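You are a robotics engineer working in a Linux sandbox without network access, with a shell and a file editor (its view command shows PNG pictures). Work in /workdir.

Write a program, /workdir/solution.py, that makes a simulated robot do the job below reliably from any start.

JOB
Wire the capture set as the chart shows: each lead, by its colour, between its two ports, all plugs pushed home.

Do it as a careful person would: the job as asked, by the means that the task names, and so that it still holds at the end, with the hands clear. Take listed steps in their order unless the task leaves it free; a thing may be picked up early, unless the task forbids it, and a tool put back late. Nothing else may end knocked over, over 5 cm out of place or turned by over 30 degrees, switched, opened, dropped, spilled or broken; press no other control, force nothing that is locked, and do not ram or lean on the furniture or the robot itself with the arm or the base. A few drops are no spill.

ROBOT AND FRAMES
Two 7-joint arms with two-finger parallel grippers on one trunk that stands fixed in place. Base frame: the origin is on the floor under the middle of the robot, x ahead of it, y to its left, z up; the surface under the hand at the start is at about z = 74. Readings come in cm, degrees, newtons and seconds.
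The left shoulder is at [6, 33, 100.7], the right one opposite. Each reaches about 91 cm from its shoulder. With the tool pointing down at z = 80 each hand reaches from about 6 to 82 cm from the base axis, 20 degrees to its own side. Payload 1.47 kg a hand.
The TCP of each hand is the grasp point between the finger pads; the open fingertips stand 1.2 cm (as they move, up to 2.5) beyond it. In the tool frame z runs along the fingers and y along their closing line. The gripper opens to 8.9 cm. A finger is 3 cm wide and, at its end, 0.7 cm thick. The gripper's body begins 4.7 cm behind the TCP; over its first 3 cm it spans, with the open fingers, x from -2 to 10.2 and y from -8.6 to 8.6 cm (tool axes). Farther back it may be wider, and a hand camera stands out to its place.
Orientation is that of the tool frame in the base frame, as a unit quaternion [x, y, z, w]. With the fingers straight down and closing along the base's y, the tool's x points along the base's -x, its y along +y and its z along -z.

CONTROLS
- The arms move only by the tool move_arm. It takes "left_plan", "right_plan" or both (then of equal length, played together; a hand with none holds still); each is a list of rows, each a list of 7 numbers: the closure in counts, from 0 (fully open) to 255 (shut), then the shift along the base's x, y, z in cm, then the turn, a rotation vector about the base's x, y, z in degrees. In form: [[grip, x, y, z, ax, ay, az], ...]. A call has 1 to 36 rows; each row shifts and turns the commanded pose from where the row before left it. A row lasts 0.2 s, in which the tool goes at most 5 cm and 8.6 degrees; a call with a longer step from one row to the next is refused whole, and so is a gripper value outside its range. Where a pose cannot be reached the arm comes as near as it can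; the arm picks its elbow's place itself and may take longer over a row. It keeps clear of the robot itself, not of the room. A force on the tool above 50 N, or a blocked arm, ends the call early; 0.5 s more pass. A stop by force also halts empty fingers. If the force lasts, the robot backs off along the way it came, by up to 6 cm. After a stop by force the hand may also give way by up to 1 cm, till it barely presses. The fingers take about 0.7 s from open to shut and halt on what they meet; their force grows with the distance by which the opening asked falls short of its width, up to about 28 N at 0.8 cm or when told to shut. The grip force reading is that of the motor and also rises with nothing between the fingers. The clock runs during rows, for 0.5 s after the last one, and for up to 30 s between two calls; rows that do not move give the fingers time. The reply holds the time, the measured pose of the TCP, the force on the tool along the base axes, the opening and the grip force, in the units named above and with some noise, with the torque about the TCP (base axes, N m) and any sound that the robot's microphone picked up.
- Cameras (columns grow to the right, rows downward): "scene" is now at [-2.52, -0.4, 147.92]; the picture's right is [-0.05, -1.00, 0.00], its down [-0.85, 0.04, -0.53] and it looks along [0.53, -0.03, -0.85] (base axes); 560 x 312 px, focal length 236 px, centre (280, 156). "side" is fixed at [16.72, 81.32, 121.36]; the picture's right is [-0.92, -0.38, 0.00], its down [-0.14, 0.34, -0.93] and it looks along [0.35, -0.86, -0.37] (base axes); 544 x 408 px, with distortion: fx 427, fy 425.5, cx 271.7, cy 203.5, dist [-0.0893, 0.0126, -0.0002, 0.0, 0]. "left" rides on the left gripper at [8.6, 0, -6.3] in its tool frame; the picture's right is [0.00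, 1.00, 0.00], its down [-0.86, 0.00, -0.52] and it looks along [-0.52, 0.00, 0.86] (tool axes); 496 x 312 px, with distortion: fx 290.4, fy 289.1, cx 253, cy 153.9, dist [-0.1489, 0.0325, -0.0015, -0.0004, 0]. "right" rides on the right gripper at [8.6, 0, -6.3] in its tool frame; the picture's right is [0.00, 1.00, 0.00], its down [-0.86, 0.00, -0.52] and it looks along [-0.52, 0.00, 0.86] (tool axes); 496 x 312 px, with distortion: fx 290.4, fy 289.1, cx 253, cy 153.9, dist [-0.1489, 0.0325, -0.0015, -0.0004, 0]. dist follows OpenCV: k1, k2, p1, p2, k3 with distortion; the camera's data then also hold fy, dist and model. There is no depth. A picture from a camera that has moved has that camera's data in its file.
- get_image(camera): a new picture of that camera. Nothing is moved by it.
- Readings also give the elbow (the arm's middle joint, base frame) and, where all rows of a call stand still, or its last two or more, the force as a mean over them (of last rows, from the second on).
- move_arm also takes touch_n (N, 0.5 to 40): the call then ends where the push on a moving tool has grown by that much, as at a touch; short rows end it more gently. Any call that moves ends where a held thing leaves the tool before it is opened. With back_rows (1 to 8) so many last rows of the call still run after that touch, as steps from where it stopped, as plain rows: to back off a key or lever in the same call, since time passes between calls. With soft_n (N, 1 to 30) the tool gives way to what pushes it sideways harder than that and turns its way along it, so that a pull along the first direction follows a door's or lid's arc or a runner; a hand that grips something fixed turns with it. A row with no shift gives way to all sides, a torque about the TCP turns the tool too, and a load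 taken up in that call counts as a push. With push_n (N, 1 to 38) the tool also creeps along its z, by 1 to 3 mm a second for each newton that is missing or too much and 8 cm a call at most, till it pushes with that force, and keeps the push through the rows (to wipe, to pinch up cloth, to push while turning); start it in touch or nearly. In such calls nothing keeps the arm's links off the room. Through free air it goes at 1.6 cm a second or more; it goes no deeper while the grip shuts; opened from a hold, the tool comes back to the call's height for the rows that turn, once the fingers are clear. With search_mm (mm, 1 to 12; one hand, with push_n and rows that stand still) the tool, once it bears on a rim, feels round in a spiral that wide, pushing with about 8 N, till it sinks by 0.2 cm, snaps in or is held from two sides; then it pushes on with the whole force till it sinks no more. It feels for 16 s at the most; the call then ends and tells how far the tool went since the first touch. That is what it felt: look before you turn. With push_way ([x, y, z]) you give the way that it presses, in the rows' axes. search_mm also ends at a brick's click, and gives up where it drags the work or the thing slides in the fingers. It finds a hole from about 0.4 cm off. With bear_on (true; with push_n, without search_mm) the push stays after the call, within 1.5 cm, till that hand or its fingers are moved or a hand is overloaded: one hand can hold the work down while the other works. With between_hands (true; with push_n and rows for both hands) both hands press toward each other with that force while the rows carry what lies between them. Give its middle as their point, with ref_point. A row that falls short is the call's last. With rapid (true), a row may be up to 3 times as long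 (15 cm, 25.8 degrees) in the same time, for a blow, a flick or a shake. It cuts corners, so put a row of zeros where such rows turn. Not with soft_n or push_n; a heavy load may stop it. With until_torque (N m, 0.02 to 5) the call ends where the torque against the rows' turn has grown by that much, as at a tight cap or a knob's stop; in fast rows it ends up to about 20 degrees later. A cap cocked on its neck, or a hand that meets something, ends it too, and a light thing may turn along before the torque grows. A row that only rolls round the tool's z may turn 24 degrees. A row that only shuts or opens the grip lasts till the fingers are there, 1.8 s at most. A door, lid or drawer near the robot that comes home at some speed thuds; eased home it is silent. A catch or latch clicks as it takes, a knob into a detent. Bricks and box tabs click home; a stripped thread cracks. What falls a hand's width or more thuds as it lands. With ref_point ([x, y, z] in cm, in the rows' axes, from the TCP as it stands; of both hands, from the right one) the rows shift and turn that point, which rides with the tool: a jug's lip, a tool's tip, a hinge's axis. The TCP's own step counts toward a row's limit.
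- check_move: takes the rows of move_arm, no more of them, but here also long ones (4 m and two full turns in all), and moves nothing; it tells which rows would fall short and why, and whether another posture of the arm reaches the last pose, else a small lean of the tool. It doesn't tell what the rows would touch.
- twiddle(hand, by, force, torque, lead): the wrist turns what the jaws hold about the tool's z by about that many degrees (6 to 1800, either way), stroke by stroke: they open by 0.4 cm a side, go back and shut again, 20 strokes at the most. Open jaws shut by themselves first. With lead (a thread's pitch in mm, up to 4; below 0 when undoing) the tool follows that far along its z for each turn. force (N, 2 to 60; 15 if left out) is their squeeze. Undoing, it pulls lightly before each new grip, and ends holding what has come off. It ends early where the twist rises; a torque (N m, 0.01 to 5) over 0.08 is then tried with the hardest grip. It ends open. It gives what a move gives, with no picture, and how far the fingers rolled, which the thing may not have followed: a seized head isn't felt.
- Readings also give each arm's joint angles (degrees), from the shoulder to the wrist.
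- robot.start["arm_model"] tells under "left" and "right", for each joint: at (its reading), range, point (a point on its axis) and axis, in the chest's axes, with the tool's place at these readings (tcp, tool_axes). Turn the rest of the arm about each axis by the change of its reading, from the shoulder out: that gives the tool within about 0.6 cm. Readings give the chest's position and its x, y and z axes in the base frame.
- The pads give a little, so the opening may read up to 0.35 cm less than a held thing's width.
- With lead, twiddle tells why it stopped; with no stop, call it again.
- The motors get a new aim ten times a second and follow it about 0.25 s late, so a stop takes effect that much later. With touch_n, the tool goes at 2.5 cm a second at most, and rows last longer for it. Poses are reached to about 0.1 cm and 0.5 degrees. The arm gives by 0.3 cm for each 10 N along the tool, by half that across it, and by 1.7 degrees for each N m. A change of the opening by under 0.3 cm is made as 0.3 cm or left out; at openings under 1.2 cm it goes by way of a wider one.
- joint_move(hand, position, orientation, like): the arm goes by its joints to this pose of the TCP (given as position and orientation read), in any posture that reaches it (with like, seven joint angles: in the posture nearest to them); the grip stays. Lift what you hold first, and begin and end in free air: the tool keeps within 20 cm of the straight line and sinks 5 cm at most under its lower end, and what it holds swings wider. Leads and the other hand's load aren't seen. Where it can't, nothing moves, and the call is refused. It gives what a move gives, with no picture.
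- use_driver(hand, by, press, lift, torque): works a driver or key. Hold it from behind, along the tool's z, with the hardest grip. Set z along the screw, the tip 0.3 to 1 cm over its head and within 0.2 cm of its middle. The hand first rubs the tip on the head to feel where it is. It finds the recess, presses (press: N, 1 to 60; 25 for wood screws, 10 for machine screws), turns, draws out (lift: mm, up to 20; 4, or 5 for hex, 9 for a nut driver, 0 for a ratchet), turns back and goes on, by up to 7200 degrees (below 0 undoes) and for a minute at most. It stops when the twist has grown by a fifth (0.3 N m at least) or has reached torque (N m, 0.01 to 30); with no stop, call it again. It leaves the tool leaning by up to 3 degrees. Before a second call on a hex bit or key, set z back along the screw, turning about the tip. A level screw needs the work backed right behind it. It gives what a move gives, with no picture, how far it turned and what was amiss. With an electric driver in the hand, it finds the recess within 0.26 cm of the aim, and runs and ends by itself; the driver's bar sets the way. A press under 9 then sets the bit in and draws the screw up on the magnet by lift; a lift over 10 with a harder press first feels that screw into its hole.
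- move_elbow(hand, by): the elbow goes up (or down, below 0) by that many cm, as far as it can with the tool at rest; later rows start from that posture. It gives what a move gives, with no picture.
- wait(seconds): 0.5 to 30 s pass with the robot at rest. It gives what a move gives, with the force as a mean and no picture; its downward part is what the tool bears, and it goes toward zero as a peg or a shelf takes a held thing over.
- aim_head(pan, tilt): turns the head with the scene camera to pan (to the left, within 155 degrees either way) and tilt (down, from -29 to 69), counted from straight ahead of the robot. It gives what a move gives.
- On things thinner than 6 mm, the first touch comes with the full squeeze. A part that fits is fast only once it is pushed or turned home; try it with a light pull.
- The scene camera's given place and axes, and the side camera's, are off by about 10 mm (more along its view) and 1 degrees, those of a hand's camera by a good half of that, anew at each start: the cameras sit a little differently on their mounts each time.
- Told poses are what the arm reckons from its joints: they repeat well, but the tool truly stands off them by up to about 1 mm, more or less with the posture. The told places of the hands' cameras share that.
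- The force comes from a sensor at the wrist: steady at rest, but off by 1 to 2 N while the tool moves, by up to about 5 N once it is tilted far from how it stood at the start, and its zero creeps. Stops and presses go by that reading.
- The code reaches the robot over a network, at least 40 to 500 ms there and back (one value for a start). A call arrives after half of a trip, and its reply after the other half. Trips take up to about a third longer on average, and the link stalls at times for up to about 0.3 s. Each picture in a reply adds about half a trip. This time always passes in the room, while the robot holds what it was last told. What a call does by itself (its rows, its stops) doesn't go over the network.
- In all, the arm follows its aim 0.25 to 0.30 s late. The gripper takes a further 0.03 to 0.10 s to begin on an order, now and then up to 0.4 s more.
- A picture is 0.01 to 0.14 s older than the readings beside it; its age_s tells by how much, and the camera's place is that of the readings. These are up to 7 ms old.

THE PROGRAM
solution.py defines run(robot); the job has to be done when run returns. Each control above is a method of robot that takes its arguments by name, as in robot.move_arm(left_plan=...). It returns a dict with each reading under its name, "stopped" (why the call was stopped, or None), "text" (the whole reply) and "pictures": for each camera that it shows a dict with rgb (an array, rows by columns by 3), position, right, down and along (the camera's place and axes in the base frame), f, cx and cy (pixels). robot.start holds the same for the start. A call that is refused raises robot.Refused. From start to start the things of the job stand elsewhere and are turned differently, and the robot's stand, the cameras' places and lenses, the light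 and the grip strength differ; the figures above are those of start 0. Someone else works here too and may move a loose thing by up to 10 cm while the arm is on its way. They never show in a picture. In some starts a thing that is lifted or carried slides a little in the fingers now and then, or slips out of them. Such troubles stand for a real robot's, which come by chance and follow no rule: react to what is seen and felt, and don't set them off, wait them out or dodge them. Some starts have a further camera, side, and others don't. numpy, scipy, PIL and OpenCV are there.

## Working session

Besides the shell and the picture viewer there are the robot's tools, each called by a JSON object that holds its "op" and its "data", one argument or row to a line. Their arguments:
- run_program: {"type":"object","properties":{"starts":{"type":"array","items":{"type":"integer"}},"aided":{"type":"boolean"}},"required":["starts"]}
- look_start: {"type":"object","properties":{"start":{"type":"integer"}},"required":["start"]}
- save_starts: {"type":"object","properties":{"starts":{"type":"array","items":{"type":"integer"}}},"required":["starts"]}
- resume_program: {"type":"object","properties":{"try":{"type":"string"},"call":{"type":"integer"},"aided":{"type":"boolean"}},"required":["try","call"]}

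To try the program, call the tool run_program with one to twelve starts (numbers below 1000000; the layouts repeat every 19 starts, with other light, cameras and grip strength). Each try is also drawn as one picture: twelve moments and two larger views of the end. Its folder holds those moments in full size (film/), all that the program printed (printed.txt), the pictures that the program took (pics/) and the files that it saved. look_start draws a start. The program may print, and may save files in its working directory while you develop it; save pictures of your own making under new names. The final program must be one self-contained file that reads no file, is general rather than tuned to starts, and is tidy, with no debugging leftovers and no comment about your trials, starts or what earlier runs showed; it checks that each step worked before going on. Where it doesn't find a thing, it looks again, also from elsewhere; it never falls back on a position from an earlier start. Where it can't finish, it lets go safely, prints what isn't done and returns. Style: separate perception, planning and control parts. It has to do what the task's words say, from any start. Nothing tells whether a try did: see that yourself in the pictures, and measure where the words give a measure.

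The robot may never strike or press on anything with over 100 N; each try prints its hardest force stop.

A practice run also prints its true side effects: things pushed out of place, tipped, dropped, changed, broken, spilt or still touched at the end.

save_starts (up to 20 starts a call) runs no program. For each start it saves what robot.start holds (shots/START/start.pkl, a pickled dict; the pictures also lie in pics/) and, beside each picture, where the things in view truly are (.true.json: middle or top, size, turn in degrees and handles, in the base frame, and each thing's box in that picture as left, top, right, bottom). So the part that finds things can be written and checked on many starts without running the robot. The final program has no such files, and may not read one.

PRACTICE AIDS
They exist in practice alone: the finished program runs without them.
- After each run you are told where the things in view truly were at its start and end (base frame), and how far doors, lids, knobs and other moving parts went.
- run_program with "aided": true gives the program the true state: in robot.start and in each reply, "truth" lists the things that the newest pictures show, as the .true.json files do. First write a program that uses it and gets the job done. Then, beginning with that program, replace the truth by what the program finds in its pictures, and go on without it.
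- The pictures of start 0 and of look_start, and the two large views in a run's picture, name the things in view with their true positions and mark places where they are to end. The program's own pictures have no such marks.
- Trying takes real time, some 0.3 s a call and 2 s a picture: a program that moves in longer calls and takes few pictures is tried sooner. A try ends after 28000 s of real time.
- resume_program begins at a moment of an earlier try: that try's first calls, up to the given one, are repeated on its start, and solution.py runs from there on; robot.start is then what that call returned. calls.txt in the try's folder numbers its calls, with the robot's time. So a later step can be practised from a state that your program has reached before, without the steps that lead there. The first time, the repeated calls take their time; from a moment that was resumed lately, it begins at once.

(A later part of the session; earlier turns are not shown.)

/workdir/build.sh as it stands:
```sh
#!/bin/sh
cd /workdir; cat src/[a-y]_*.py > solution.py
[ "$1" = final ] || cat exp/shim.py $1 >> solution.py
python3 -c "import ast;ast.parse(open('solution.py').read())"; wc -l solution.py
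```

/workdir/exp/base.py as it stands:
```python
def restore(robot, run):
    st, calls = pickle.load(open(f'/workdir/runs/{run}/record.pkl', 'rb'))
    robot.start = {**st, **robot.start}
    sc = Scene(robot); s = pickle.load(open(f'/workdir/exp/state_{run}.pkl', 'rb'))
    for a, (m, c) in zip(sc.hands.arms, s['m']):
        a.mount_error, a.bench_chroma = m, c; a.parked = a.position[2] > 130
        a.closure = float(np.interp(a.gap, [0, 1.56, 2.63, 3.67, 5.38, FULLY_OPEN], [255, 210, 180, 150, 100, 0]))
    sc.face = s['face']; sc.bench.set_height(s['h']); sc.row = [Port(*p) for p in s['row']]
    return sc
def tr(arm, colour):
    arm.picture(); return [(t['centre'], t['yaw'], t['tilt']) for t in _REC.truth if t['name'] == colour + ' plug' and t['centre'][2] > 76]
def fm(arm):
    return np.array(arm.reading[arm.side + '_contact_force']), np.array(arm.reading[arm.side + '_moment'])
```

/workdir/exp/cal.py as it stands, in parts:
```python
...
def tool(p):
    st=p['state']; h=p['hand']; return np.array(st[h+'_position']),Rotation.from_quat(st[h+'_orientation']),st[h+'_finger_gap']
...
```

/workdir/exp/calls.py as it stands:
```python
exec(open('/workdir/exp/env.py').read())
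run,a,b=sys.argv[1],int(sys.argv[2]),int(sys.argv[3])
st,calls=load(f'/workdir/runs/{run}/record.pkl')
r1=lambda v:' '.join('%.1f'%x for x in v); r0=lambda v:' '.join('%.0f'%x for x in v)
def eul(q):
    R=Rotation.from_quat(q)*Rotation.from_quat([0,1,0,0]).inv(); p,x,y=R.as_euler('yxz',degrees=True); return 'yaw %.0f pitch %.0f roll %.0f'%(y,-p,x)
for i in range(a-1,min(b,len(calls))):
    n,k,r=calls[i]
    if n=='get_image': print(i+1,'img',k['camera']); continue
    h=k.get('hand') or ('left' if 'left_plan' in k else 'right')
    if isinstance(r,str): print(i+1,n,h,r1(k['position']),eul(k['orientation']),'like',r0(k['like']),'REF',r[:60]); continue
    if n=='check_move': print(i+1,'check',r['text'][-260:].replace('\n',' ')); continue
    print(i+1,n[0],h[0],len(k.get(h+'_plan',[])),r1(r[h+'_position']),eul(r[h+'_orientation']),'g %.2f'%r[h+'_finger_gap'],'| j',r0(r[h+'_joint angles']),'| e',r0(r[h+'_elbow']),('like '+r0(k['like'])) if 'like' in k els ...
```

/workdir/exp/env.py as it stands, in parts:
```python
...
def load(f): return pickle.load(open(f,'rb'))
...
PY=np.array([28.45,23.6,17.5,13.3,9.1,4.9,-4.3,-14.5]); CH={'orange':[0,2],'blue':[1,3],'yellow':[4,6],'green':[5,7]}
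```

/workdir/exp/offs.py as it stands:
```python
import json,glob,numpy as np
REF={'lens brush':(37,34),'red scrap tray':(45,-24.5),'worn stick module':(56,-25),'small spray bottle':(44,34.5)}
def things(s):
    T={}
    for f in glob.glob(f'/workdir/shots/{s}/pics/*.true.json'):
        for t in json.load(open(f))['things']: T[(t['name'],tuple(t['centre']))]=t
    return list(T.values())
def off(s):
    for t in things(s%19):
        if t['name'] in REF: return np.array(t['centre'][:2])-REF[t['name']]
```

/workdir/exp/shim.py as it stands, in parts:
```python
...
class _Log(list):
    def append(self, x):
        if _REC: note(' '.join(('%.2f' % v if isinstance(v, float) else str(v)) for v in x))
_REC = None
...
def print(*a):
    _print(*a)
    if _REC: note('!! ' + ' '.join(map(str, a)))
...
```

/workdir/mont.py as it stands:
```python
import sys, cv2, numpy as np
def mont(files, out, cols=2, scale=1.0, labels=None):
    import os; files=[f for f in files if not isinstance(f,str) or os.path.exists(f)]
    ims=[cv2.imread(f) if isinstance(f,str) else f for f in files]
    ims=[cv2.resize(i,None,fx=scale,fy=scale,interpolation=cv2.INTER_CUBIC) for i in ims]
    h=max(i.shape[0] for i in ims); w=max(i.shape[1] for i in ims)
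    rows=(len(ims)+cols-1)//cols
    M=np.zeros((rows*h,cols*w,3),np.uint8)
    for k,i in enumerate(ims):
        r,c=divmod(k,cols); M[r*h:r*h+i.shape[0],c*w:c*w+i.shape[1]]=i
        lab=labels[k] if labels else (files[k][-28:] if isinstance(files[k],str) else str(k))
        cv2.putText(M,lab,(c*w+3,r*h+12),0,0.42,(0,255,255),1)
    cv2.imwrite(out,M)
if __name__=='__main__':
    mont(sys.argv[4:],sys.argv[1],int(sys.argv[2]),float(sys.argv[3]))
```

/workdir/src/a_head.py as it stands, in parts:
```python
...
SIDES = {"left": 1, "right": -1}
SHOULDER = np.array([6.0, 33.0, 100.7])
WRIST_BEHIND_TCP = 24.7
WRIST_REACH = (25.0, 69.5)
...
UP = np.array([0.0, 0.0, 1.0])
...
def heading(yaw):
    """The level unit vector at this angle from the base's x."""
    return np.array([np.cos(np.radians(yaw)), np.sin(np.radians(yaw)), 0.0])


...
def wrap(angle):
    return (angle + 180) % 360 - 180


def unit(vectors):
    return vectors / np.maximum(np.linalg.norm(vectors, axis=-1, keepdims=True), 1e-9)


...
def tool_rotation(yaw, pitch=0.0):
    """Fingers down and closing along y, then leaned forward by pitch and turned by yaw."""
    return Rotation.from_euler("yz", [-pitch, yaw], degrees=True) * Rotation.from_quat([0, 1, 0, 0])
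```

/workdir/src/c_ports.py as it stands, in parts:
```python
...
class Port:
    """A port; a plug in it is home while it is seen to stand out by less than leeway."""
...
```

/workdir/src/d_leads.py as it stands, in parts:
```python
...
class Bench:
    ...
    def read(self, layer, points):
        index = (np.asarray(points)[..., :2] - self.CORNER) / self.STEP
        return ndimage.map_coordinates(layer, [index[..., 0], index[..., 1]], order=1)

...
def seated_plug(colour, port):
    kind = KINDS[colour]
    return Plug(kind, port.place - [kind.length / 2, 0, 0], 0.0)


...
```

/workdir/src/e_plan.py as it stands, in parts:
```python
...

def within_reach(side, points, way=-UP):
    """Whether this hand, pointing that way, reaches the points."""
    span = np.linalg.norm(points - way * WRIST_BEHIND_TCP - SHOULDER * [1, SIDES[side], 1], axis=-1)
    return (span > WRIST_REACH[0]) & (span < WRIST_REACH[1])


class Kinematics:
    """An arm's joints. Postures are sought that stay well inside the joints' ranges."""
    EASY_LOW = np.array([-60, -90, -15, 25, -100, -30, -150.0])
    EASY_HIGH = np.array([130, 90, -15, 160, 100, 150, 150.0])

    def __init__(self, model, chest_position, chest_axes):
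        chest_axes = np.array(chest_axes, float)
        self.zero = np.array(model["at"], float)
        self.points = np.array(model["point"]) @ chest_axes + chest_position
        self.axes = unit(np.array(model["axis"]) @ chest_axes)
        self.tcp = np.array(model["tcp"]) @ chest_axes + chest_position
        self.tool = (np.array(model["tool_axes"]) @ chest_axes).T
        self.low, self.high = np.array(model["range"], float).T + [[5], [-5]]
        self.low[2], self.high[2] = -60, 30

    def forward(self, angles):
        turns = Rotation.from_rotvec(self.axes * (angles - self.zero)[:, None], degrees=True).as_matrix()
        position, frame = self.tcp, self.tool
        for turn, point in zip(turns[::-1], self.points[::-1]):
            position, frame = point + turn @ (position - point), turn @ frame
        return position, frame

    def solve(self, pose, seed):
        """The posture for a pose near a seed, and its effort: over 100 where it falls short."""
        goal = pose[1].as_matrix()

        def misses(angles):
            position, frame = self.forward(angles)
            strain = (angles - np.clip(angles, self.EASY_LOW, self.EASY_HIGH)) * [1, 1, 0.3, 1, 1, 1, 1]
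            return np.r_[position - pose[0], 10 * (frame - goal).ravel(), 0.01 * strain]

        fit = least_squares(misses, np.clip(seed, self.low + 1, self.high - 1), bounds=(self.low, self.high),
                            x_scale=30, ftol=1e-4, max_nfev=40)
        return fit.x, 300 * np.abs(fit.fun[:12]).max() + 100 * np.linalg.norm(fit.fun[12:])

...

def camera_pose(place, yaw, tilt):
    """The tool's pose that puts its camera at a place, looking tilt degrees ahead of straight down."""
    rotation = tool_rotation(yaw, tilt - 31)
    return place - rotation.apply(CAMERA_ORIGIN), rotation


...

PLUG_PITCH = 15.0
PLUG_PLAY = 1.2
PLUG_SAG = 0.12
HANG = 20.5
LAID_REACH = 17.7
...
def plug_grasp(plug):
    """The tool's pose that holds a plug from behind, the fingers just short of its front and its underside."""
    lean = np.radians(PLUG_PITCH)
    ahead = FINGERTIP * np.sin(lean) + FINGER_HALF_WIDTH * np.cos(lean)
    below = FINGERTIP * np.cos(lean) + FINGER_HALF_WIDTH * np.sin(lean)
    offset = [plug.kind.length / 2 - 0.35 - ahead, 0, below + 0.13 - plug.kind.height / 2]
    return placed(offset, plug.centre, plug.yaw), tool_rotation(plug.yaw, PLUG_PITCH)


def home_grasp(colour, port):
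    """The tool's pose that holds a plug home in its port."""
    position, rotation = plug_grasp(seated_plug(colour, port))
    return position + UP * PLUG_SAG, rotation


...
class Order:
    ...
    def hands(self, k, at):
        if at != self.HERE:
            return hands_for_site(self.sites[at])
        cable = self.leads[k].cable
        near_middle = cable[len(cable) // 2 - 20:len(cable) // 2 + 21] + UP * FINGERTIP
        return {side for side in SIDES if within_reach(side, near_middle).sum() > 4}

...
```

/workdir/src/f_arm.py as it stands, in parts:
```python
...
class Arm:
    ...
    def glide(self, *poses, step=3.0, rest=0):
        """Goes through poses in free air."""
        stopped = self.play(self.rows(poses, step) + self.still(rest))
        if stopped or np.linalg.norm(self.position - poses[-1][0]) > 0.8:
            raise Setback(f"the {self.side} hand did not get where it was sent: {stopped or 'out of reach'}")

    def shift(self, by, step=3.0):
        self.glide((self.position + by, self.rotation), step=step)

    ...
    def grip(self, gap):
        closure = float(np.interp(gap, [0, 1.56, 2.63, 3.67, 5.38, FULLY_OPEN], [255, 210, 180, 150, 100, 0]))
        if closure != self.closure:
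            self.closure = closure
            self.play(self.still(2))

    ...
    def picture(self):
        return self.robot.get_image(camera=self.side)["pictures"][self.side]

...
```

View /workdir/v/a.png

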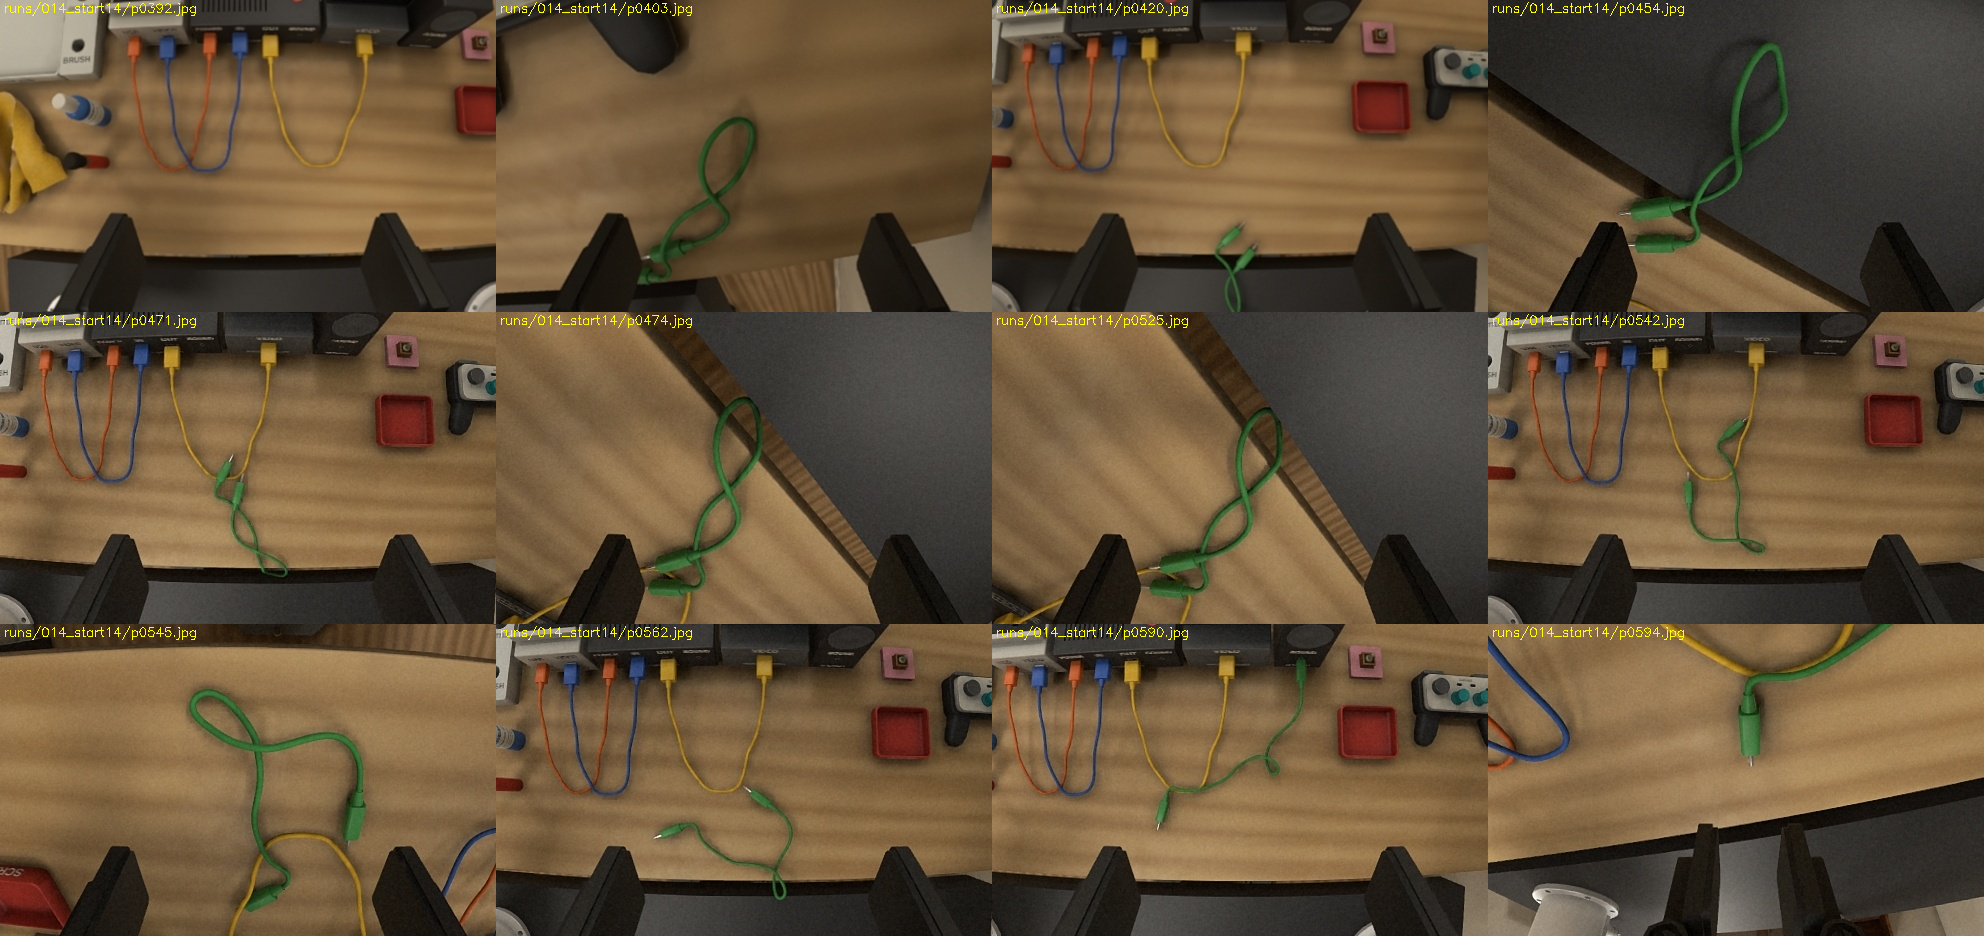

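```bash
cd /workdir && python3 exp/calls.py 014_start14 409 420 | cut -c1-150; python3 - <<'E'
exec(open('/workdir/exp/env.py').read())
st,calls=load('/workdir/runs/014_start14/record.pkl')
for i in range(408,420):
    r=calls[i][2]; print(i+1,r.get('right_contact_force'),r.get('right_mean force'),r.get('heard'))
E
cat > exp/e1.py <<'E'
def _run(robot):
    sc = restore(robot, '014_start14'); arm = sc.hands.arms[1]; arm.closure = 255.0
    robot.aim_head(pan=-15, tilt=69)
    def pic(): robot.get_image(camera='scene'); arm.picture()
    pic(); arm.grip(2.2); pic(); arm.shift(UP * 3, step=1.5); pic(); arm.shift(UP * 5); pic(); arm.shift(UP * 8); pic()
E
./build.sh "exp/base.py exp/e1.py"
```

```text
409 m r 2 32.3 -55.2 76.6 yaw 163 pitch 0 roll -0 g 0.33 | j -22 2 -18 155 2 23 -26 | e 11 -37 130  
410 m r 16 26.2 -48.8 103.5 yaw 163 pitch 0 roll 0 g 0.33 | j -24 -46 -9 143 -7 83 -13 | e -10 -27 125  
411 m r 28 39.0 -9.5 103.5 yaw 90 pitch 0 roll 0 g 0.33 | j -39 -34 59 119 30 82 100 | e -2 -20 126  
412 m r 29 22.0 -9.6 76.9 yaw 90 pitch -0 roll -0 g 0.33 | j -11 -25 78 163 49 32 112 | e -4 -26 128  
413 m r 2 22.0 -9.6 76.9 yaw 90 pitch -0 roll -0 g 2.24 | j -10 -25 78 163 49 32 112 | e -4 -26 128  
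414 m r 2 22.0 -9.5 79.9 yaw 90 pitch -0 roll -0 g 2.24 | j -3 -33 68 163 48 42 112 | e -8 -28 126  
415 m r 5 22.0 -9.6 92.9 yaw 90 pitch -0 roll -0 g 2.24 | j 4 -51 45 153 35 72 114 | e -15 -31 122  
416 j r 0 27.4 -9.5 105.8 yaw 180 pitch -34 roll -0 g 2.24 | j 88 -48 -13 147 -44 77 88 | e 7 -51 124 like 91 -49 -15 147 -46 79 89 
417 m r 2 27.4 -9.5 105.8 yaw 180 pitch -34 roll -0 g 0.00 | j 88 -48 -13 147 -44 77 88 | e 7 -51 124  
418 img right
419 m r 2 27.4 -9.5 105.8 yaw 180 pitch -34 roll -0 g 8.89 | j 88 -48 -13 147 -44 77 88 | e 7 -51 124  
420 img right
409 [-0.3, -0.2, 0.9] [-0.33, -0.25, 0.78] None
410 [-0.4, -0.3, 0.1] None None
411 [-0.2, -0.4, 0.4] [0.05, -0.1, 0.19] None
412 [-0.1, -0.2, 0.7] None None
413 [-0.4, -0.3, 0.7] [-0.3, -0.21, 0.72] None
414 [-0.3, -0.2, 0.6] None None
415 [-0.1, -0.2, 0.3] None None
416 [-0.7, -0.9, 0.5] None None
417 [-0.7, -1.1, 0.6] [-0.67, -0.98, 0.54] None
418 None None None
419 [-0.9, -0.8, 0.5] [-0.68, -0.95, 0.55] None
420 None None None
1668 solution.py
```

{"op": "resume_program", "data": {
  "try": "014_start14",
  "call": 412,
  "aided": true
}}

```text
start 14: the program ran to its end; ended at 1024 s after 15 calls; force stops 0; side effects: cap green lead is still touched; picture: runs/018_start14/film.png
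truly, at the start (base frame, cm): orange lead middle [31.2, -7.7, 74.4]; orange plug middle [42.7, -3.6, 74.5], turned -84.0 degrees; orange plug middle [41.9, -8.7, 74.6], turned -76.0 degrees; blue lead middle [32.3, -11.0, 74.3]; blue plug middle [43.4, -14.3, 74.6], turned -117.0 degrees; blue plug middle [40.9, -18.7, 74.6], turned -122.0 degrees; yellow lead middle [30.7, 13.2, 74.3]; yellow plug middle [39.3, 20.9, 74.6], turned -60.0 degrees; yellow plug middle [41.7, 16.7, 74.6], turned -60.0 degrees; green lead middle [37.5, 11.7, 75.0]; green plug middle [47.8, 16.0, 74.6], turned -114.0 degrees; green plug middle [45.8, 11.7, 74.6], turned -114.0 degrees; lens brush middle [32.0, 29.0, 78.4], turned -90.0 degrees; small spray bottle middle [39.0, 29.5, 79.3], turned -90.0 degrees; red scrap tray middle [40.0, -29.5, 75.0], turned -90.0 degrees; worn stick module middle [51.0, -30.0, 76.0], turned -90.0 degrees
truly, at the end (base frame, cm): orange lead middle [37.9, 18.1, 75.9]; orange plug middle [48.9, 23.4, 77.2], turned -89.0 degrees; orange plug middle [48.9, 12.5, 77.3], turned -91.0 degrees; blue lead middle [37.9, 13.6, 75.9]; blue plug middle [48.9, 18.6, 77.2], turned -90.0 degrees; blue plug middle [48.9, 8.3, 77.3], turned -90.0 degrees; yellow lead middle [35.7, 3.1, 75.0]; yellow plug middle [48.9, 4.1, 77.2], turned -89.0 degrees; yellow plug middle [41.2, -7.9, 74.6], turned -136.0 degrees; green lead middle [23.4, -8.6, 87.6]; green plug middle [24.6, -9.0, 76.1], turned -78.0 degrees; green plug middle [22.7, -8.4, 78.8], turned -74.0 degrees; red scrap tray middle [40.0, -29.5, 75.0], turned -90.0 degrees; worn stick module middle [51.0, -30.0, 76.0], turned -90.0 degrees; pink parts holder middle [51.0, -30.0, 74.5], turned -90.0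 degrees; direction disc middle [46.6, -40.2, 77.7], turned -90.0 degrees
end 1022.2 15
```

```bash
cd /workdir && r=runs/018_start14; ls $r | tr '\n' ' '; python3 mont.py v/a.png 4 1.0 $(ls $r/p00*.jpg | sed -n '1p;2p;3p;4p;5p;6p;9p;10p')
```

```text
calls.txt film film.png p0002.jpg p0003.jpg p0005.jpg p0006.jpg p0008.jpg p0009.jpg p0011.jpg p0012.jpg p0014.jpg p0015.jpg pics printed.txt record.pkl solution.py 
```

View /workdir/v/a.png

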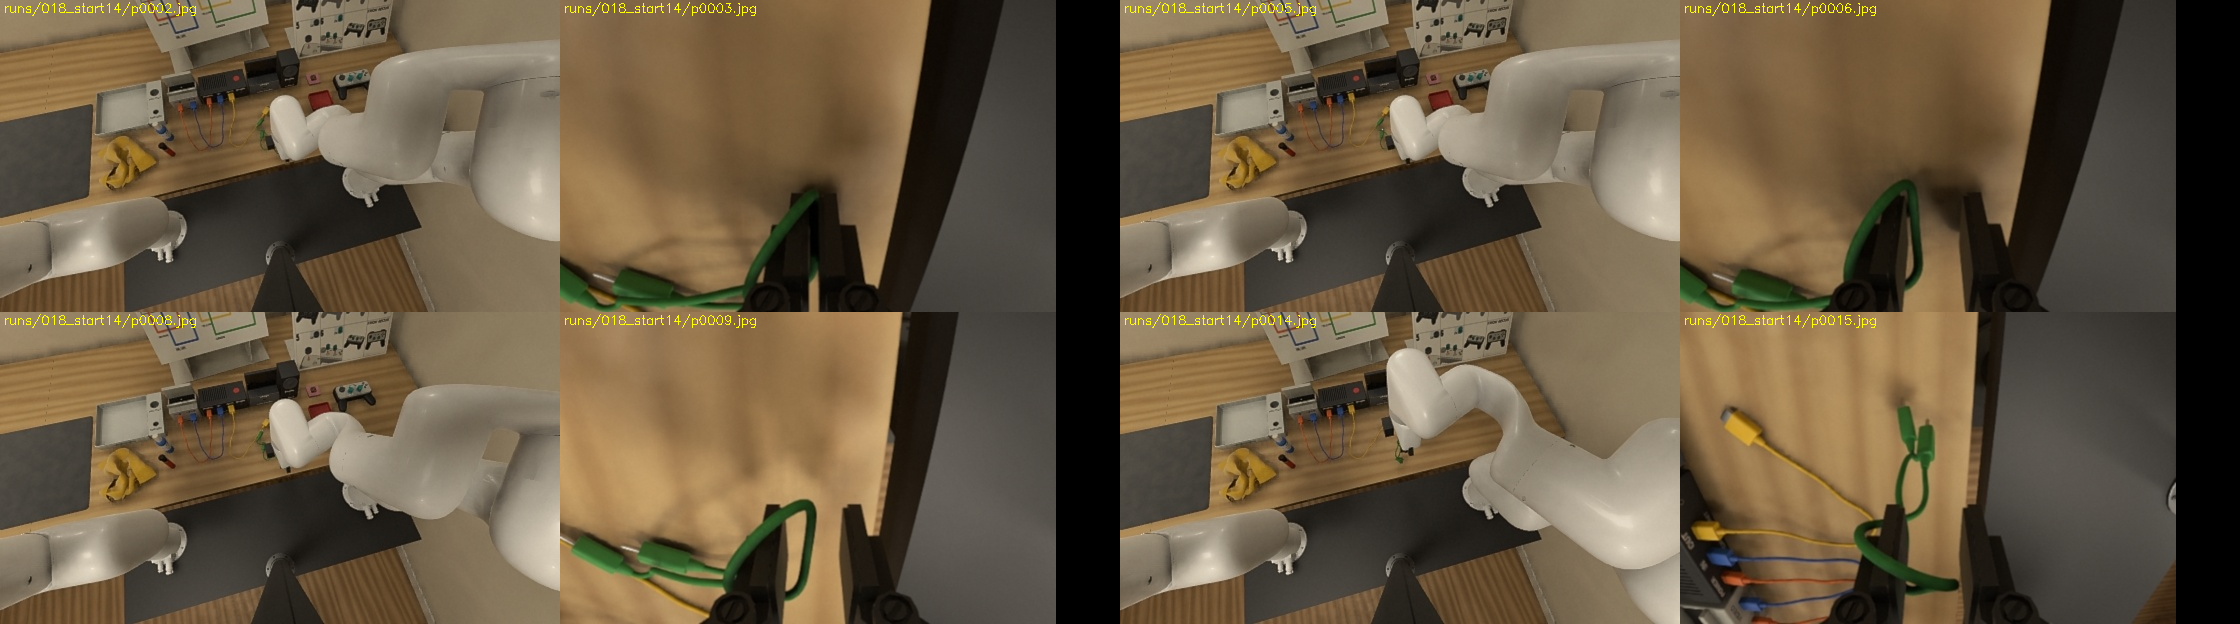

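```bash
cd /workdir && cat > exp/e1.py <<'E'
def _run(robot):
    sc = restore(robot, '014_start14'); arm = sc.hands.arms[1]; arm.closure = 255.0
    def pic(): arm.picture(); print([t['centre'] for t in _REC.truth if 'green' in t['name']])
    arm.grip(2.2); arm.shift(UP * 4, step=1.5); pic()
    arm.grip(3.6); finger = arm.position + heading(0) * 2.1
    p, r = arm.position, arm.rotation
    for way in (45, 90):
        turn = Rotation.from_rotvec(UP * way, degrees=True)
        arm.glide((finger + turn.apply(p - finger), turn * r), rest=2); pic()
    arm.shift(UP * 5); pic(); arm.shift(UP * 8); pic()
E
./build.sh "exp/base.py exp/e1.py"
```

```text
1673 solution.py
```

{"op": "resume_program", "data": {
  "try": "014_start14",
  "call": 412,
  "aided": true
}}

```text
start 14: the program ran to its end; ended at 1026 s after 12 calls; force stops 0; side effects: cap green lead is still touched; picture: runs/019_start14/film.png
truly, at the start (base frame, cm): orange lead middle [31.2, -7.7, 74.4]; orange plug middle [42.7, -3.6, 74.5], turned -84.0 degrees; orange plug middle [41.9, -8.7, 74.6], turned -76.0 degrees; blue lead middle [32.3, -11.0, 74.3]; blue plug middle [43.4, -14.3, 74.6], turned -117.0 degrees; blue plug middle [40.9, -18.7, 74.6], turned -122.0 degrees; yellow lead middle [30.7, 13.2, 74.3]; yellow plug middle [39.3, 20.9, 74.6], turned -60.0 degrees; yellow plug middle [41.7, 16.7, 74.6], turned -60.0 degrees; green lead middle [37.5, 11.7, 75.0]; green plug middle [47.8, 16.0, 74.6], turned -114.0 degrees; green plug middle [45.8, 11.7, 74.6], turned -114.0 degrees; lens brush middle [32.0, 29.0, 78.4], turned -90.0 degrees; small spray bottle middle [39.0, 29.5, 79.3], turned -90.0 degrees; red scrap tray middle [40.0, -29.5, 75.0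], turned -90.0 degrees; worn stick module middle [51.0, -30.0, 76.0], turned -90.0 degrees
truly, at the end (base frame, cm): orange lead middle [37.9, 18.1, 75.9]; orange plug middle [48.9, 23.4, 77.2], turned -89.0 degrees; orange plug middle [48.9, 12.5, 77.3], turned -91.0 degrees; blue lead middle [37.9, 13.6, 75.9]; blue plug middle [48.9, 18.6, 77.2], turned -90.0 degrees; blue plug middle [48.9, 8.3, 77.3], turned -90.0 degrees; yellow lead middle [35.8, 3.1, 75.0]; yellow plug middle [48.9, 4.1, 77.2], turned -89.0 degrees; yellow plug middle [41.2, -7.9, 74.6], turned -136.0 degrees; green lead middle [23.8, -9.0, 89.2]; green plug middle [24.8, -7.8, 77.8], turned -16.0 degrees; green plug middle [24.4, -9.0, 80.2], turned -13.0 degrees; red scrap tray middle [40.0, -29.5, 75.0], turned -90.0 degrees; worn stick module middle [51.0, -30.0, 76.0], turned -90.0 degrees; pink parts holder middle [51.0, -30.0, 74.5], turned -90.0 degrees; direction disc middle [46.6, -40.2, 77.7], turned -90.0 degrees
[[26.3, -6.7, 78.3], [36.5, -4.5, 74.8], [32.0, -4.5, 74.9]]
[[26.5, -6.6, 78.1], [36.0, -3.9, 74.8], [32.0, -4.4, 74.8]]
[[26.3, -6.7, 78.2], [35.4, -3.6, 74.8], [32.0, -4.4, 74.8]]
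[[25.3, -7.9, 81.7], [31.8, -3.2, 74.8], [29.9, -5.6, 75.0]]
[[23.8, -9.0, 89.2], [24.9, -7.6, 77.9], [24.6, -8.8, 80.2]]
end 1024.9 12
```

```bash
cd /workdir && r=runs/019_start14; python3 mont.py v/a.png 5 0.8 $r/p00*.jpg
```

```text
(no output)
```

View /workdir/v/a.png

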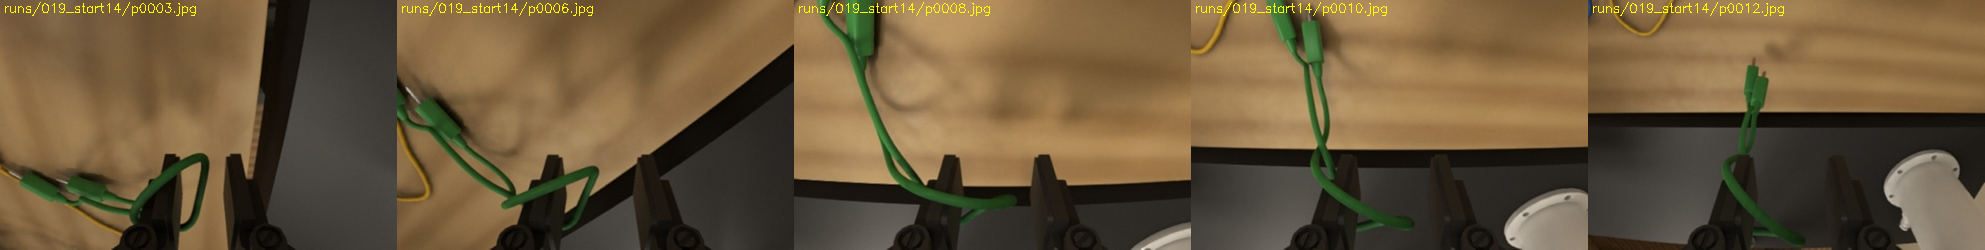

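```bash
cd /workdir && cp -r src src_014 && python3 - <<'E'
import re
s=open('src/e_plan.py').read()
a=s.index('def within_reach'); b=s.index('def camera_pose')
s=s[:a]+'''def within_reach(side, points, way=-UP):
    """Whether this hand, pointing that way, reaches the points and stays clear of the other arm's foot."""
    span = np.linalg.norm(points - way * WRIST_BEHIND_TCP - SHOULDER * [1, SIDES[side], 1], axis=-1)
    return (span > WRIST_REACH[0]) & (span < WRIST_REACH[1]) & (from_other_arm(side, points) > 20)


def from_other_arm(side, points):
    return np.linalg.norm((points - SHOULDER * [1, -SIDES[side], 1])[..., :2], axis=-1)


def glide_steps(start, end, step, turn):
    """The number of equal steps from one pose to another, and the shift and the turn of each."""
    shift, swing = end[0] - start[0], (end[1] * start[1].inv()).as_rotvec(degrees=True)
    count = int(max(1, np.ceil(np.linalg.norm(shift) / step), np.ceil(np.linalg.norm(swing) / turn)))
    return count, shift / count, swing / count


class Kinematics:
    """An arm's joints, for many postures at once. Like the arm itself, they follow the tool with the
    least turning."""
    EASY_LOW = np.array([-60, -90, -25, 25, -100, -30, -155.0])
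    EASY_HIGH = np.array([130, 90, 10, 160, 100, 150, 155.0])
    SWIVELS = np.arange(-60, 31, 10.0)
    ELBOW_ROOM = 52.0
    LEVER = 20.0

    def __init__(self, side, start):
        model, chest, chest_axes = start["arm_model"][side], start["chest position"], np.array(start["chest axes"])
        self.side = side
        self.zero = np.array(model["at"], float)
        self.points = np.array(model["point"]) @ chest_axes + chest
        self.axes = unit(np.array(model["axis"]) @ chest_axes)
        self.tcp = np.array(model["tcp"]) @ chest_axes + chest
        self.tool = (np.array(model["tool_axes"]) @ chest_axes).T
        self.low, self.high = np.array(model["range"], float).T + [[2], [-2]]

    def forward(self, postures, pose):
        """By how much the tool misses a pose; a point on each joint's axis; how each joint moves the tool."""
        turns = Rotation.from_rotvec((self.axes * (postures - self.zero)[..., None]).reshape(-1, 3), degrees=True)
        turns = turns.as_matrix().reshape(len(postures), -1, 3, 3)
        frame, shift, points, axes = np.tile(np.eye(3), (len(postures), 1, 1)), 0, [], []
        for k, (point, axis) in enumerate(zip(self.points, self.axes)):
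            points.append(frame @ point + shift)
            axes.append(frame @ axis)
            frame = frame @ turns[:, k]
            shift = points[-1] - frame @ point
        tcp, points, axes = frame @ self.tcp + shift, np.stack(points, 1), np.stack(axes, 1)
        askew = (pose[1] * Rotation.from_matrix(frame @ self.tool).inv()).as_rotvec()
        return (np.c_[pose[0] - tcp, self.LEVER * askew], points,
                np.concatenate([np.cross(axes, tcp[:, None] - points), self.LEVER * axes], 2))

    def toward(self, postures, pose, free):
        """The postures after one step toward a pose with the free joints."""
        miss, _, effects = self.forward(postures, pose)
        effects = effects * free[..., None]
        step = np.degrees(effects @ np.linalg.solve(effects.transpose(0, 2, 1) @ effects + np.eye(6), miss[..., None]))[..., 0]
        return postures + step / np.maximum(np.abs(step).max(1, keepdims=True) / 25, 1)

    def follow(self, postures, pose):
        for _ in range(2):
            wished = self.toward(postures, pose, np.ones_like(postures))
            postures = np.clip(wished, self.low, self.high)
            if (postures != wished).any():
                postures = np.clip(self.toward(postures, pose, postures == wished), self.low, self.high)
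        return postures

    def effort(self, postures, pose):
        """How hard each posture is on the arm: over 100 where it falls short or crowds something."""
        miss, points, _ = self.forward(postures, pose)
        strain = (postures - np.clip(postures, self.EASY_LOW, self.EASY_HIGH)) * [1, 1, 0.3, 1, 1, 1, 1]
        at_stop = np.maximum(6 - np.minimum(postures - self.low, self.high - postures), 0)
        elbow_out = np.abs(points[:, 3, 1]) - self.ELBOW_ROOM
        crowded = (elbow_out > 0) | (from_other_arm(self.side, np.vstack([points[0, 5], pose[0]])).min() < 17)
        return (np.linalg.norm(strain, axis=1) + 3 * at_stop.max(1) + 3 * np.maximum(elbow_out + 8, 0)
                + 300 * np.linalg.norm(miss, axis=1) + 100 * crowded)

    def course(self, poses):
        """The posture to begin in for going through the poses, and the greatest effort on the way."""
        first = np.array([[45, 0, swivel, 100, 0, 80, 0] for swivel in self.SWIVELS])
        for _ in range(20):
            first = wrap(self.toward(first, poses[0], np.arange(7) != 2) - [0, 0, 0, 90, 0, 0, 0]) + [0, 0, 0, 90, 0, 0, 0]
        postures = first = np.clip(first, self.low, self.high)
        efforts = self.effort(postures, poses[0])
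        for start, end in itertools.pairwise(poses):
            count, shift, swing = glide_steps(start, end, 8, 15)
            for k in range(1, count + 1) if efforts.min() < 100 else []:
                pose = start[0] + k * shift, Rotation.from_rotvec(k * swing, degrees=True) * start[1]
                postures = self.follow(postures, pose)
                efforts = np.maximum(efforts, self.effort(postures, pose))
        best = (efforts + 0.05 * np.abs(self.SWIVELS + 10)).argmin()
        return first[best], efforts[best]


'''+s[b:]
s=s.replace('''PLUG_PITCH = 15.0
PLUG_PLAY = 1.2
PLUG_SAG = 0.12
''','''PLUG_PITCH = 5.0
PLUG_PLAY = 1.2
''').replace("plug.kind.length / 2 - 0.35 - ahead","plug.kind.length / 2 - 0.5 - ahead")
s=s.replace('''    position, rotation = plug_grasp(seated_plug(colour, port))
    return position + UP * PLUG_SAG, rotation
''','''    return plug_grasp(seated_plug(colour, port))
''')
open('src/e_plan.py','w').write(s)
E
cat > /tmp/k2.py <<'E'
exec(open('/workdir/exp/env.py').read())
np.set_printoptions(precision=0,suppress=True,linewidth=200)
st=load('/workdir/shots/7/start.pkl'); K={s:Kinematics(s,st) for s in SIDES}
t=time.time()
for o in [(5,5),(-5,5),(0,0),(5,0),(5,-15),(-5,-10)]:
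  for k in (0,1,7):
    home=home_grasp('orange',Port(np.array([55+o[0],PY[k]+o[1],77.2]),False))
    out=[]
    for s in SIDES:
        poses=[(home[0]+[-1,0,13],home[1]),(home[0]+[-5,0,5],home[1]),home]
        q,e=K[s].course(poses); out.append('%s %s %.0f'%(s[0],q,e) if e<100 else '')
    print(o,k,*out)
print((time.time()-t)/36)
for s in SIDES:
    print(K[s].course([(np.array([27.0, 42 * SIDES[s], 136]), tool_rotation(70 * SIDES[s]))]))
    for x,y in ((36,0),(33,8),(39,-8),(31,-14)): print(K[s].course([(np.array([x,y,108.]),tool_rotation(0,-40))]))
for x in (31,36,41):
  for y in (-45,-35,-25,-10,5,20,30):
    print(x,y,[int(min(999,K[s].course([p])[1])) for s in SIDES for p in (camera_pose(np.array([x,y,116.]),0,3),camera_pose(np.array([x,y,116.]),180,-3))],end=' ')
  print()
E
python3 /tmp/k2.py
```

```text
(5, 5) 0 l [ 48.   9. -50. 118.   9.  51. 173.] 46 
(5, 5) 1 l [ -24.    8.   30.  118.   -5.   51. -171.] 29 
(5, 5) 7 l [  48.   38.  -10.   72.    3.   67. -141.] 5 r [  26.   16.    0.  105.   -3.   54. -153.] 0
(-5, 5) 0  
(-5, 5) 1 l [   6.  -12.    0.  138.   -1.   49. -173.] 50 
(-5, 5) 7 l [  56.   23.  -10.   96.    0.   59. -133.] 3 r [  31.   -0.    0.  126.   -3.   50. -147.] 5
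(0, 0) 0 l [  26.   -3.  -20.  128.   -2.   49. -173.] 56 
(0, 0) 1 l [  12.   -1.    0.  127.   -1.   49. -167.] 13 
(0, 0) 7 l [  54.   38.  -10.   72.    3.   67. -135.] 4 r [  23.    4.    0.  121.   -2.   51. -156.] 1
(5, 0) 0 l [ -24.    8.   30.  118.   -6.   51. -171.] 28 
(5, 0) 1 l [  -8.    8.   20.  116.   -5.   51. -166.] 11 
(5, 0) 7 l [  49.   48.  -10.   55.    4.   74. -138.] 9 r [  11.   12.   10.  110.   -5.   53. -156.] 1
(5, -15) 0 l [  12.   13.   10.  109.   -5.   53. -155.] 0 r [  49.   46.  -10.   59.    4.   72. -139.] 8
(5, -15) 1 l [  26.   17.    0.  104.   -3.   55. -152.] 0 r [  47.   37.  -10.   74.    3.   66. -142.] 4
(5, -15) 7  r [ -25.    7.   30.  118.   -5.   51. -172.] 34
(-5, -10) 0 l [  20.   -7.    0.  134.   -2.   49. -158.] 3 r [  60.   37.  -10.   73.    2.   67. -129.] 4
(-5, -10) 1 l [  36.   -4.  -10.  130.   -4.   50. -151.] 1 r [  58.   29.  -10.   86.    1.   62. -131.] 3
(-5, -10) 7 l [  60.   54.  -10.   45.    4.   79. -126.] 11 r [  12.  -11.    0.  137.   -1.   49. -167.] 12
0.0072047776646084255
(array([  -6.,  -15.,  -10.,   58.,   -4.,  137., -128.]), np.float64(7.660782855725266e-12))
(array([  42.,   21.,  -10.,   75.,   26.,  118., -143.]), np.float64(1.3049169591577678e-11))
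(array([  38.,    6.,  -10.,   94.,   21.,  115., -149.]), np.float64(2.025932804590305e-11))
(array([  42.,   45.,  -10.,   37.,   36.,  129., -132.]), np.float64(6.17153911620965e-10))
(array([  53.,   36.,  -10.,   53.,   37.,  118., -127.]), np.float64(7.765496871763633e-12))
(array([  -6.,  -15.,  -10.,   58.,   -4.,  137., -128.]), np.float64(7.79720205054142e-12))
(array([  42.,   21.,  -10.,   75.,   26.,  118., -143.]), np.float64(9.199914492026688e-12))
(array([  49.,   27.,  -10.,   66.,   32.,  117., -134.]), np.float64(1.893693830891374e-11))
(array([  34.,   18.,  -10.,   78.,   21.,  120., -152.]), np.float64(8.733700666011387e-12))
(array([  34.,   -3.,  -10.,  104.,   16.,  115., -154.]), np.float64(1.096677098424074e-11))
31 -45 [999, 999, 6, 0] 31 -35 [999, 316, 15, 4] 31 -25 [999, 100, 7, 3] 31 -10 [0, 0, 0, 4] 31 5 [0, 1, 0, 0] 31 20 [3, 3, 550, 0] 31 30 [10, 4, 999, 100] 
36 -45 [999, 999, 10, 0] 36 -35 [999, 544, 434, 3] 36 -25 [999, 0, 24, 1] 36 -10 [0, 0, 0, 0] 36 5 [0, 0, 0, 0] 36 20 [9, 0, 999, 0] 36 30 [165, 3, 999, 100] 
41 -45 [999, 999, 7, 0] 41 -35 [999, 836, 19, 0] 41 -25 [999, 0, 13, 0] 41 -10 [548, 0, 0, 0] 41 5 [0, 0, 0, 0] 41 20 [7, 0, 999, 0] 41 30 [36, 0, 999, 0] 
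```

```bash
cd /workdir && python3 - <<'E'
s=open('src/e_plan.py').read()
a=s.index('    def course(self, poses):'); b=s.index('def camera_pose')
s=s[:a]+'''    def postures(self, pose):
        """Postures that hold the tool at a pose, with the elbow swung more and more to either side."""
        pair, onward, found = np.array([[45.0, 0, -10, 100, 0, 80, 0]] * 2), np.outer([1, -1], np.eye(7)[2]), []
        for _ in range(16):
            pair = self.toward(pair, pose, np.arange(7) != 2)
        for _ in range(14):
            found.append(pair)
            idle = np.linalg.svd(self.forward(pair, pose)[2])[0][..., -1]
            onward = idle * np.sign((idle * onward).sum(1, keepdims=True))
            pair = self.toward(pair + 14 * onward, pose, np.ones(7))
        found = np.vstack(found)
        return np.c_[found[:, :-1], wrap(found[:, -1])]

    def course(self, poses):
        """The posture to begin in for going through the poses, and the greatest effort on the way."""
        postures = first = self.follow(np.clip(self.postures(poses[0]), self.low, self.high), poses[0])
        efforts = self.effort(postures, poses[0])
        for start, end in itertools.pairwise(poses):
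            count, shift, swing = glide_steps(start, end, 8, 15)
            for k in range(1, count + 1) if efforts.min() < 100 else []:
                pose = start[0] + k * shift, Rotation.from_rotvec(k * swing, degrees=True) * start[1]
                postures = self.follow(postures, pose)
                efforts = np.maximum(efforts, self.effort(postures, pose))
        return first[efforts.argmin()], efforts.min()


'''+s[b:]
s=s.replace("    SWIVELS = np.arange(-60, 31, 10.0)\n","").replace("[-60, -90, -25, 25,","[-60, -90, -10, 25,").replace("[130, 90, 10, 160,","[130, 90, -10, 160,").replace("[1, 1, 0.3, 1, 1, 1, 1]","[1, 1, 0.2, 1, 1, 1, 1]")
open('src/e_plan.py','w').write(s)
E
python3 /tmp/k2.py | head -20; cat >> /tmp/k3.py <<'E'
exec(open('/workdir/exp/env.py').read())
np.set_printoptions(precision=0,suppress=True,linewidth=200)
st=load('/workdir/shots/7/start.pkl'); K=Kinematics('left',st)
home=home_grasp('orange',Port(np.array([50,33.45,77.2]),False))
P=K.postures(home); m,pts,_=K.forward(P,home); e=K.effort(P,home)
for k in list(range(27,0,-2))+list(range(0,28,2)): print(P[k],pts[k,3],'%.2f'%np.linalg.norm(m[k]),int(e[k]))
E
python3 /tmp/k3.py
```

```text
(5, 5) 0 l [ 72.  60. -97. 113.  63.  81. 138.] 18 
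(5, 5) 1 l [ 78.  60. -97. 113.  63.  81. 144.] 18 
(5, 5) 7 l [  48.   38.  -10.   72.    3.   67. -141.] 5 r [  26.   16.   -0.  105.   -3.   54. -153.] 2
(-5, 5) 0 l [  70.  -32.  -66.  137.  -35.   58. -153.] 24 
(-5, 5) 1 l [  78.  -31.  -66.  136.  -35.   58. -146.] 23 
(-5, 5) 7 l [  56.   23.  -10.   96.    0.   59. -133.] 1 r [  41.   -0.  -10.  126.   -3.   50. -147.] 1
(0, 0) 0 l [  93.  -23.  -82.  127.  -29.   55. -152.] 23 
(0, 0) 1 l [  12.   -1.   -0.  127.   -1.   49. -167.] 13 
(0, 0) 7 l [  54.   38.  -10.   72.    3.   67. -135.] 4 r [  23.    4.   -0.  121.   -2.   51. -156.] 2
(5, 0) 0 l [ 78.  61. -97. 113.  63.  81. 144.] 18 
(5, 0) 1 l [ -18.    9.   30.  116.   -7.   52. -164.] 12 
(5, 0) 7 l [  49.   48.  -10.   55.    4.   74. -138.] 10 r [  21.   12.   -0.  110.   -2.   53. -158.] 4
(5, -15) 0 l [  22.   13.   -0.  109.   -2.   53. -157.] 3 r [  49.   46.  -10.   59.    4.   72. -139.] 8
(5, -15) 1 l [  35.   17.  -10.  104.    1.   55. -154.] 1 r [  47.   37.  -10.   74.    3.   66. -142.] 5
(5, -15) 7  r [ 77.  60. -97. 113.  63.  81. 143.] 18
(-5, -10) 0 l [  21.   -7.   -0.  134.   -2.   49. -158.] 4 r [  60.   37.  -10.   73.    2.   67. -129.] 4
(-5, -10) 1 l [  36.   -4.  -10.  130.   -4.   50. -151.] 0 r [  58.   29.  -10.   86.    1.   62. -131.] 3
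(-5, -10) 7 l [  60.   54.  -10.   45.    4.   79. -126.] 11 r [  13.  -11.   -0.  137.   -2.   49. -167.] 12
0.01255059904522366
(array([  -6.,  -15.,  -10.,   58.,   -4.,  137., -128.]), np.float64(1.9079132436667676e-11))
[ 84.  65. -88. 137.  78.  67. 129.] [ 14.   7. 113.] 0.00 16
[ 84.  56. -85. 138.  72.  59. 131.] [ 14.   9. 117.] 0.00 15
[ 83.  47. -83. 139.  66.  51. 134.] [ 14.  12. 120.] 0.00 15
[ 81.  38. -80. 139.  60.  44. 137.] [ 14.  15. 123.] 0.00 15
[ 79.  31. -76. 140.  52.  38. 142.] [ 14.  18. 125.] 0.01 14
[ 75.  24. -73. 141.  44.  34. 148.] [ 14.  21. 127.] 0.01 14
[ 71.  19. -68. 142.  35.  30. 154.] [ 14.  24. 128.] 0.01 13
[ 65.  14. -62. 143.  27.  28. 159.] [ 14.  26. 128.] 0.01 12
[ 57.  11. -55. 144.  21.  26. 164.] [ 14.  28. 129.] 0.00 13
[ 48.   9. -47. 144.  15.  26. 168.] [ 14.  29. 129.] 0.00 18
[ 39.   8. -38. 144.  11.  25. 171.] [ 14.  30. 129.] 0.00 29
[ 29.   7. -29. 144.   8.  25. 174.] [ 14.  31. 129.] 0.00 38
[ 19.   6. -20. 144.   5.  25. 176.] [ 14.  32. 129.] 0.00 46
[ 10.   6. -10. 144.   3.  25. 177.] [ 14.  33. 129.] 0.00 53
[ 10.   6. -10. 144.   3.  25. 177.] [ 14.  33. 129.] 0.00 53
[ -0.   6.  -0. 144.   0.  25. 179.] [ 14.  33. 129.] 0.00 60
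[ -10.    6.    9.  144.   -2.   25. -179.] [ 14.  34. 129.] 0.00 60
[ -20.    6.   19.  144.   -5.   25. -177.] [ 14.  34. 129.] 0.00 53
[ -30.    7.   28.  144.   -7.   25. -175.] [ 14.  35. 129.] 0.00 46
[ -39.    8.   37.  144.  -11.   25. -173.] [ 14.  36. 129.] 0.00 38
[ -49.    9.   46.  144.  -15.   26. -170.] [ 14.  37. 129.] 0.00 28
[ -57.   11.   55.  144.  -20.   26. -166.] [ 14.  38. 129.] 0.00 18
[ -65.   14.   62.  143.  -26.   28. -161.] [ 14.  40. 129.] 0.01 18
[ -71.   18.   68.  142.  -34.   30. -156.] [ 14.  42. 128.] 0.01 21
[ -76.   23.   72.  142.  -43.   33. -150.] [ 14.  45. 127.] 0.01 26
[ -80.   30.   76.  140.  -51.   38. -144.] [ 14.  48. 125.] 0.01 38
[ -82.   37.   79.  139.  -59.   44. -139.] [ 14.  51. 123.] 0.00 50
[ -84.   46.   82.  139.  -66.   50. -135.] [ 13.  54. 121.] 0.00 160
```

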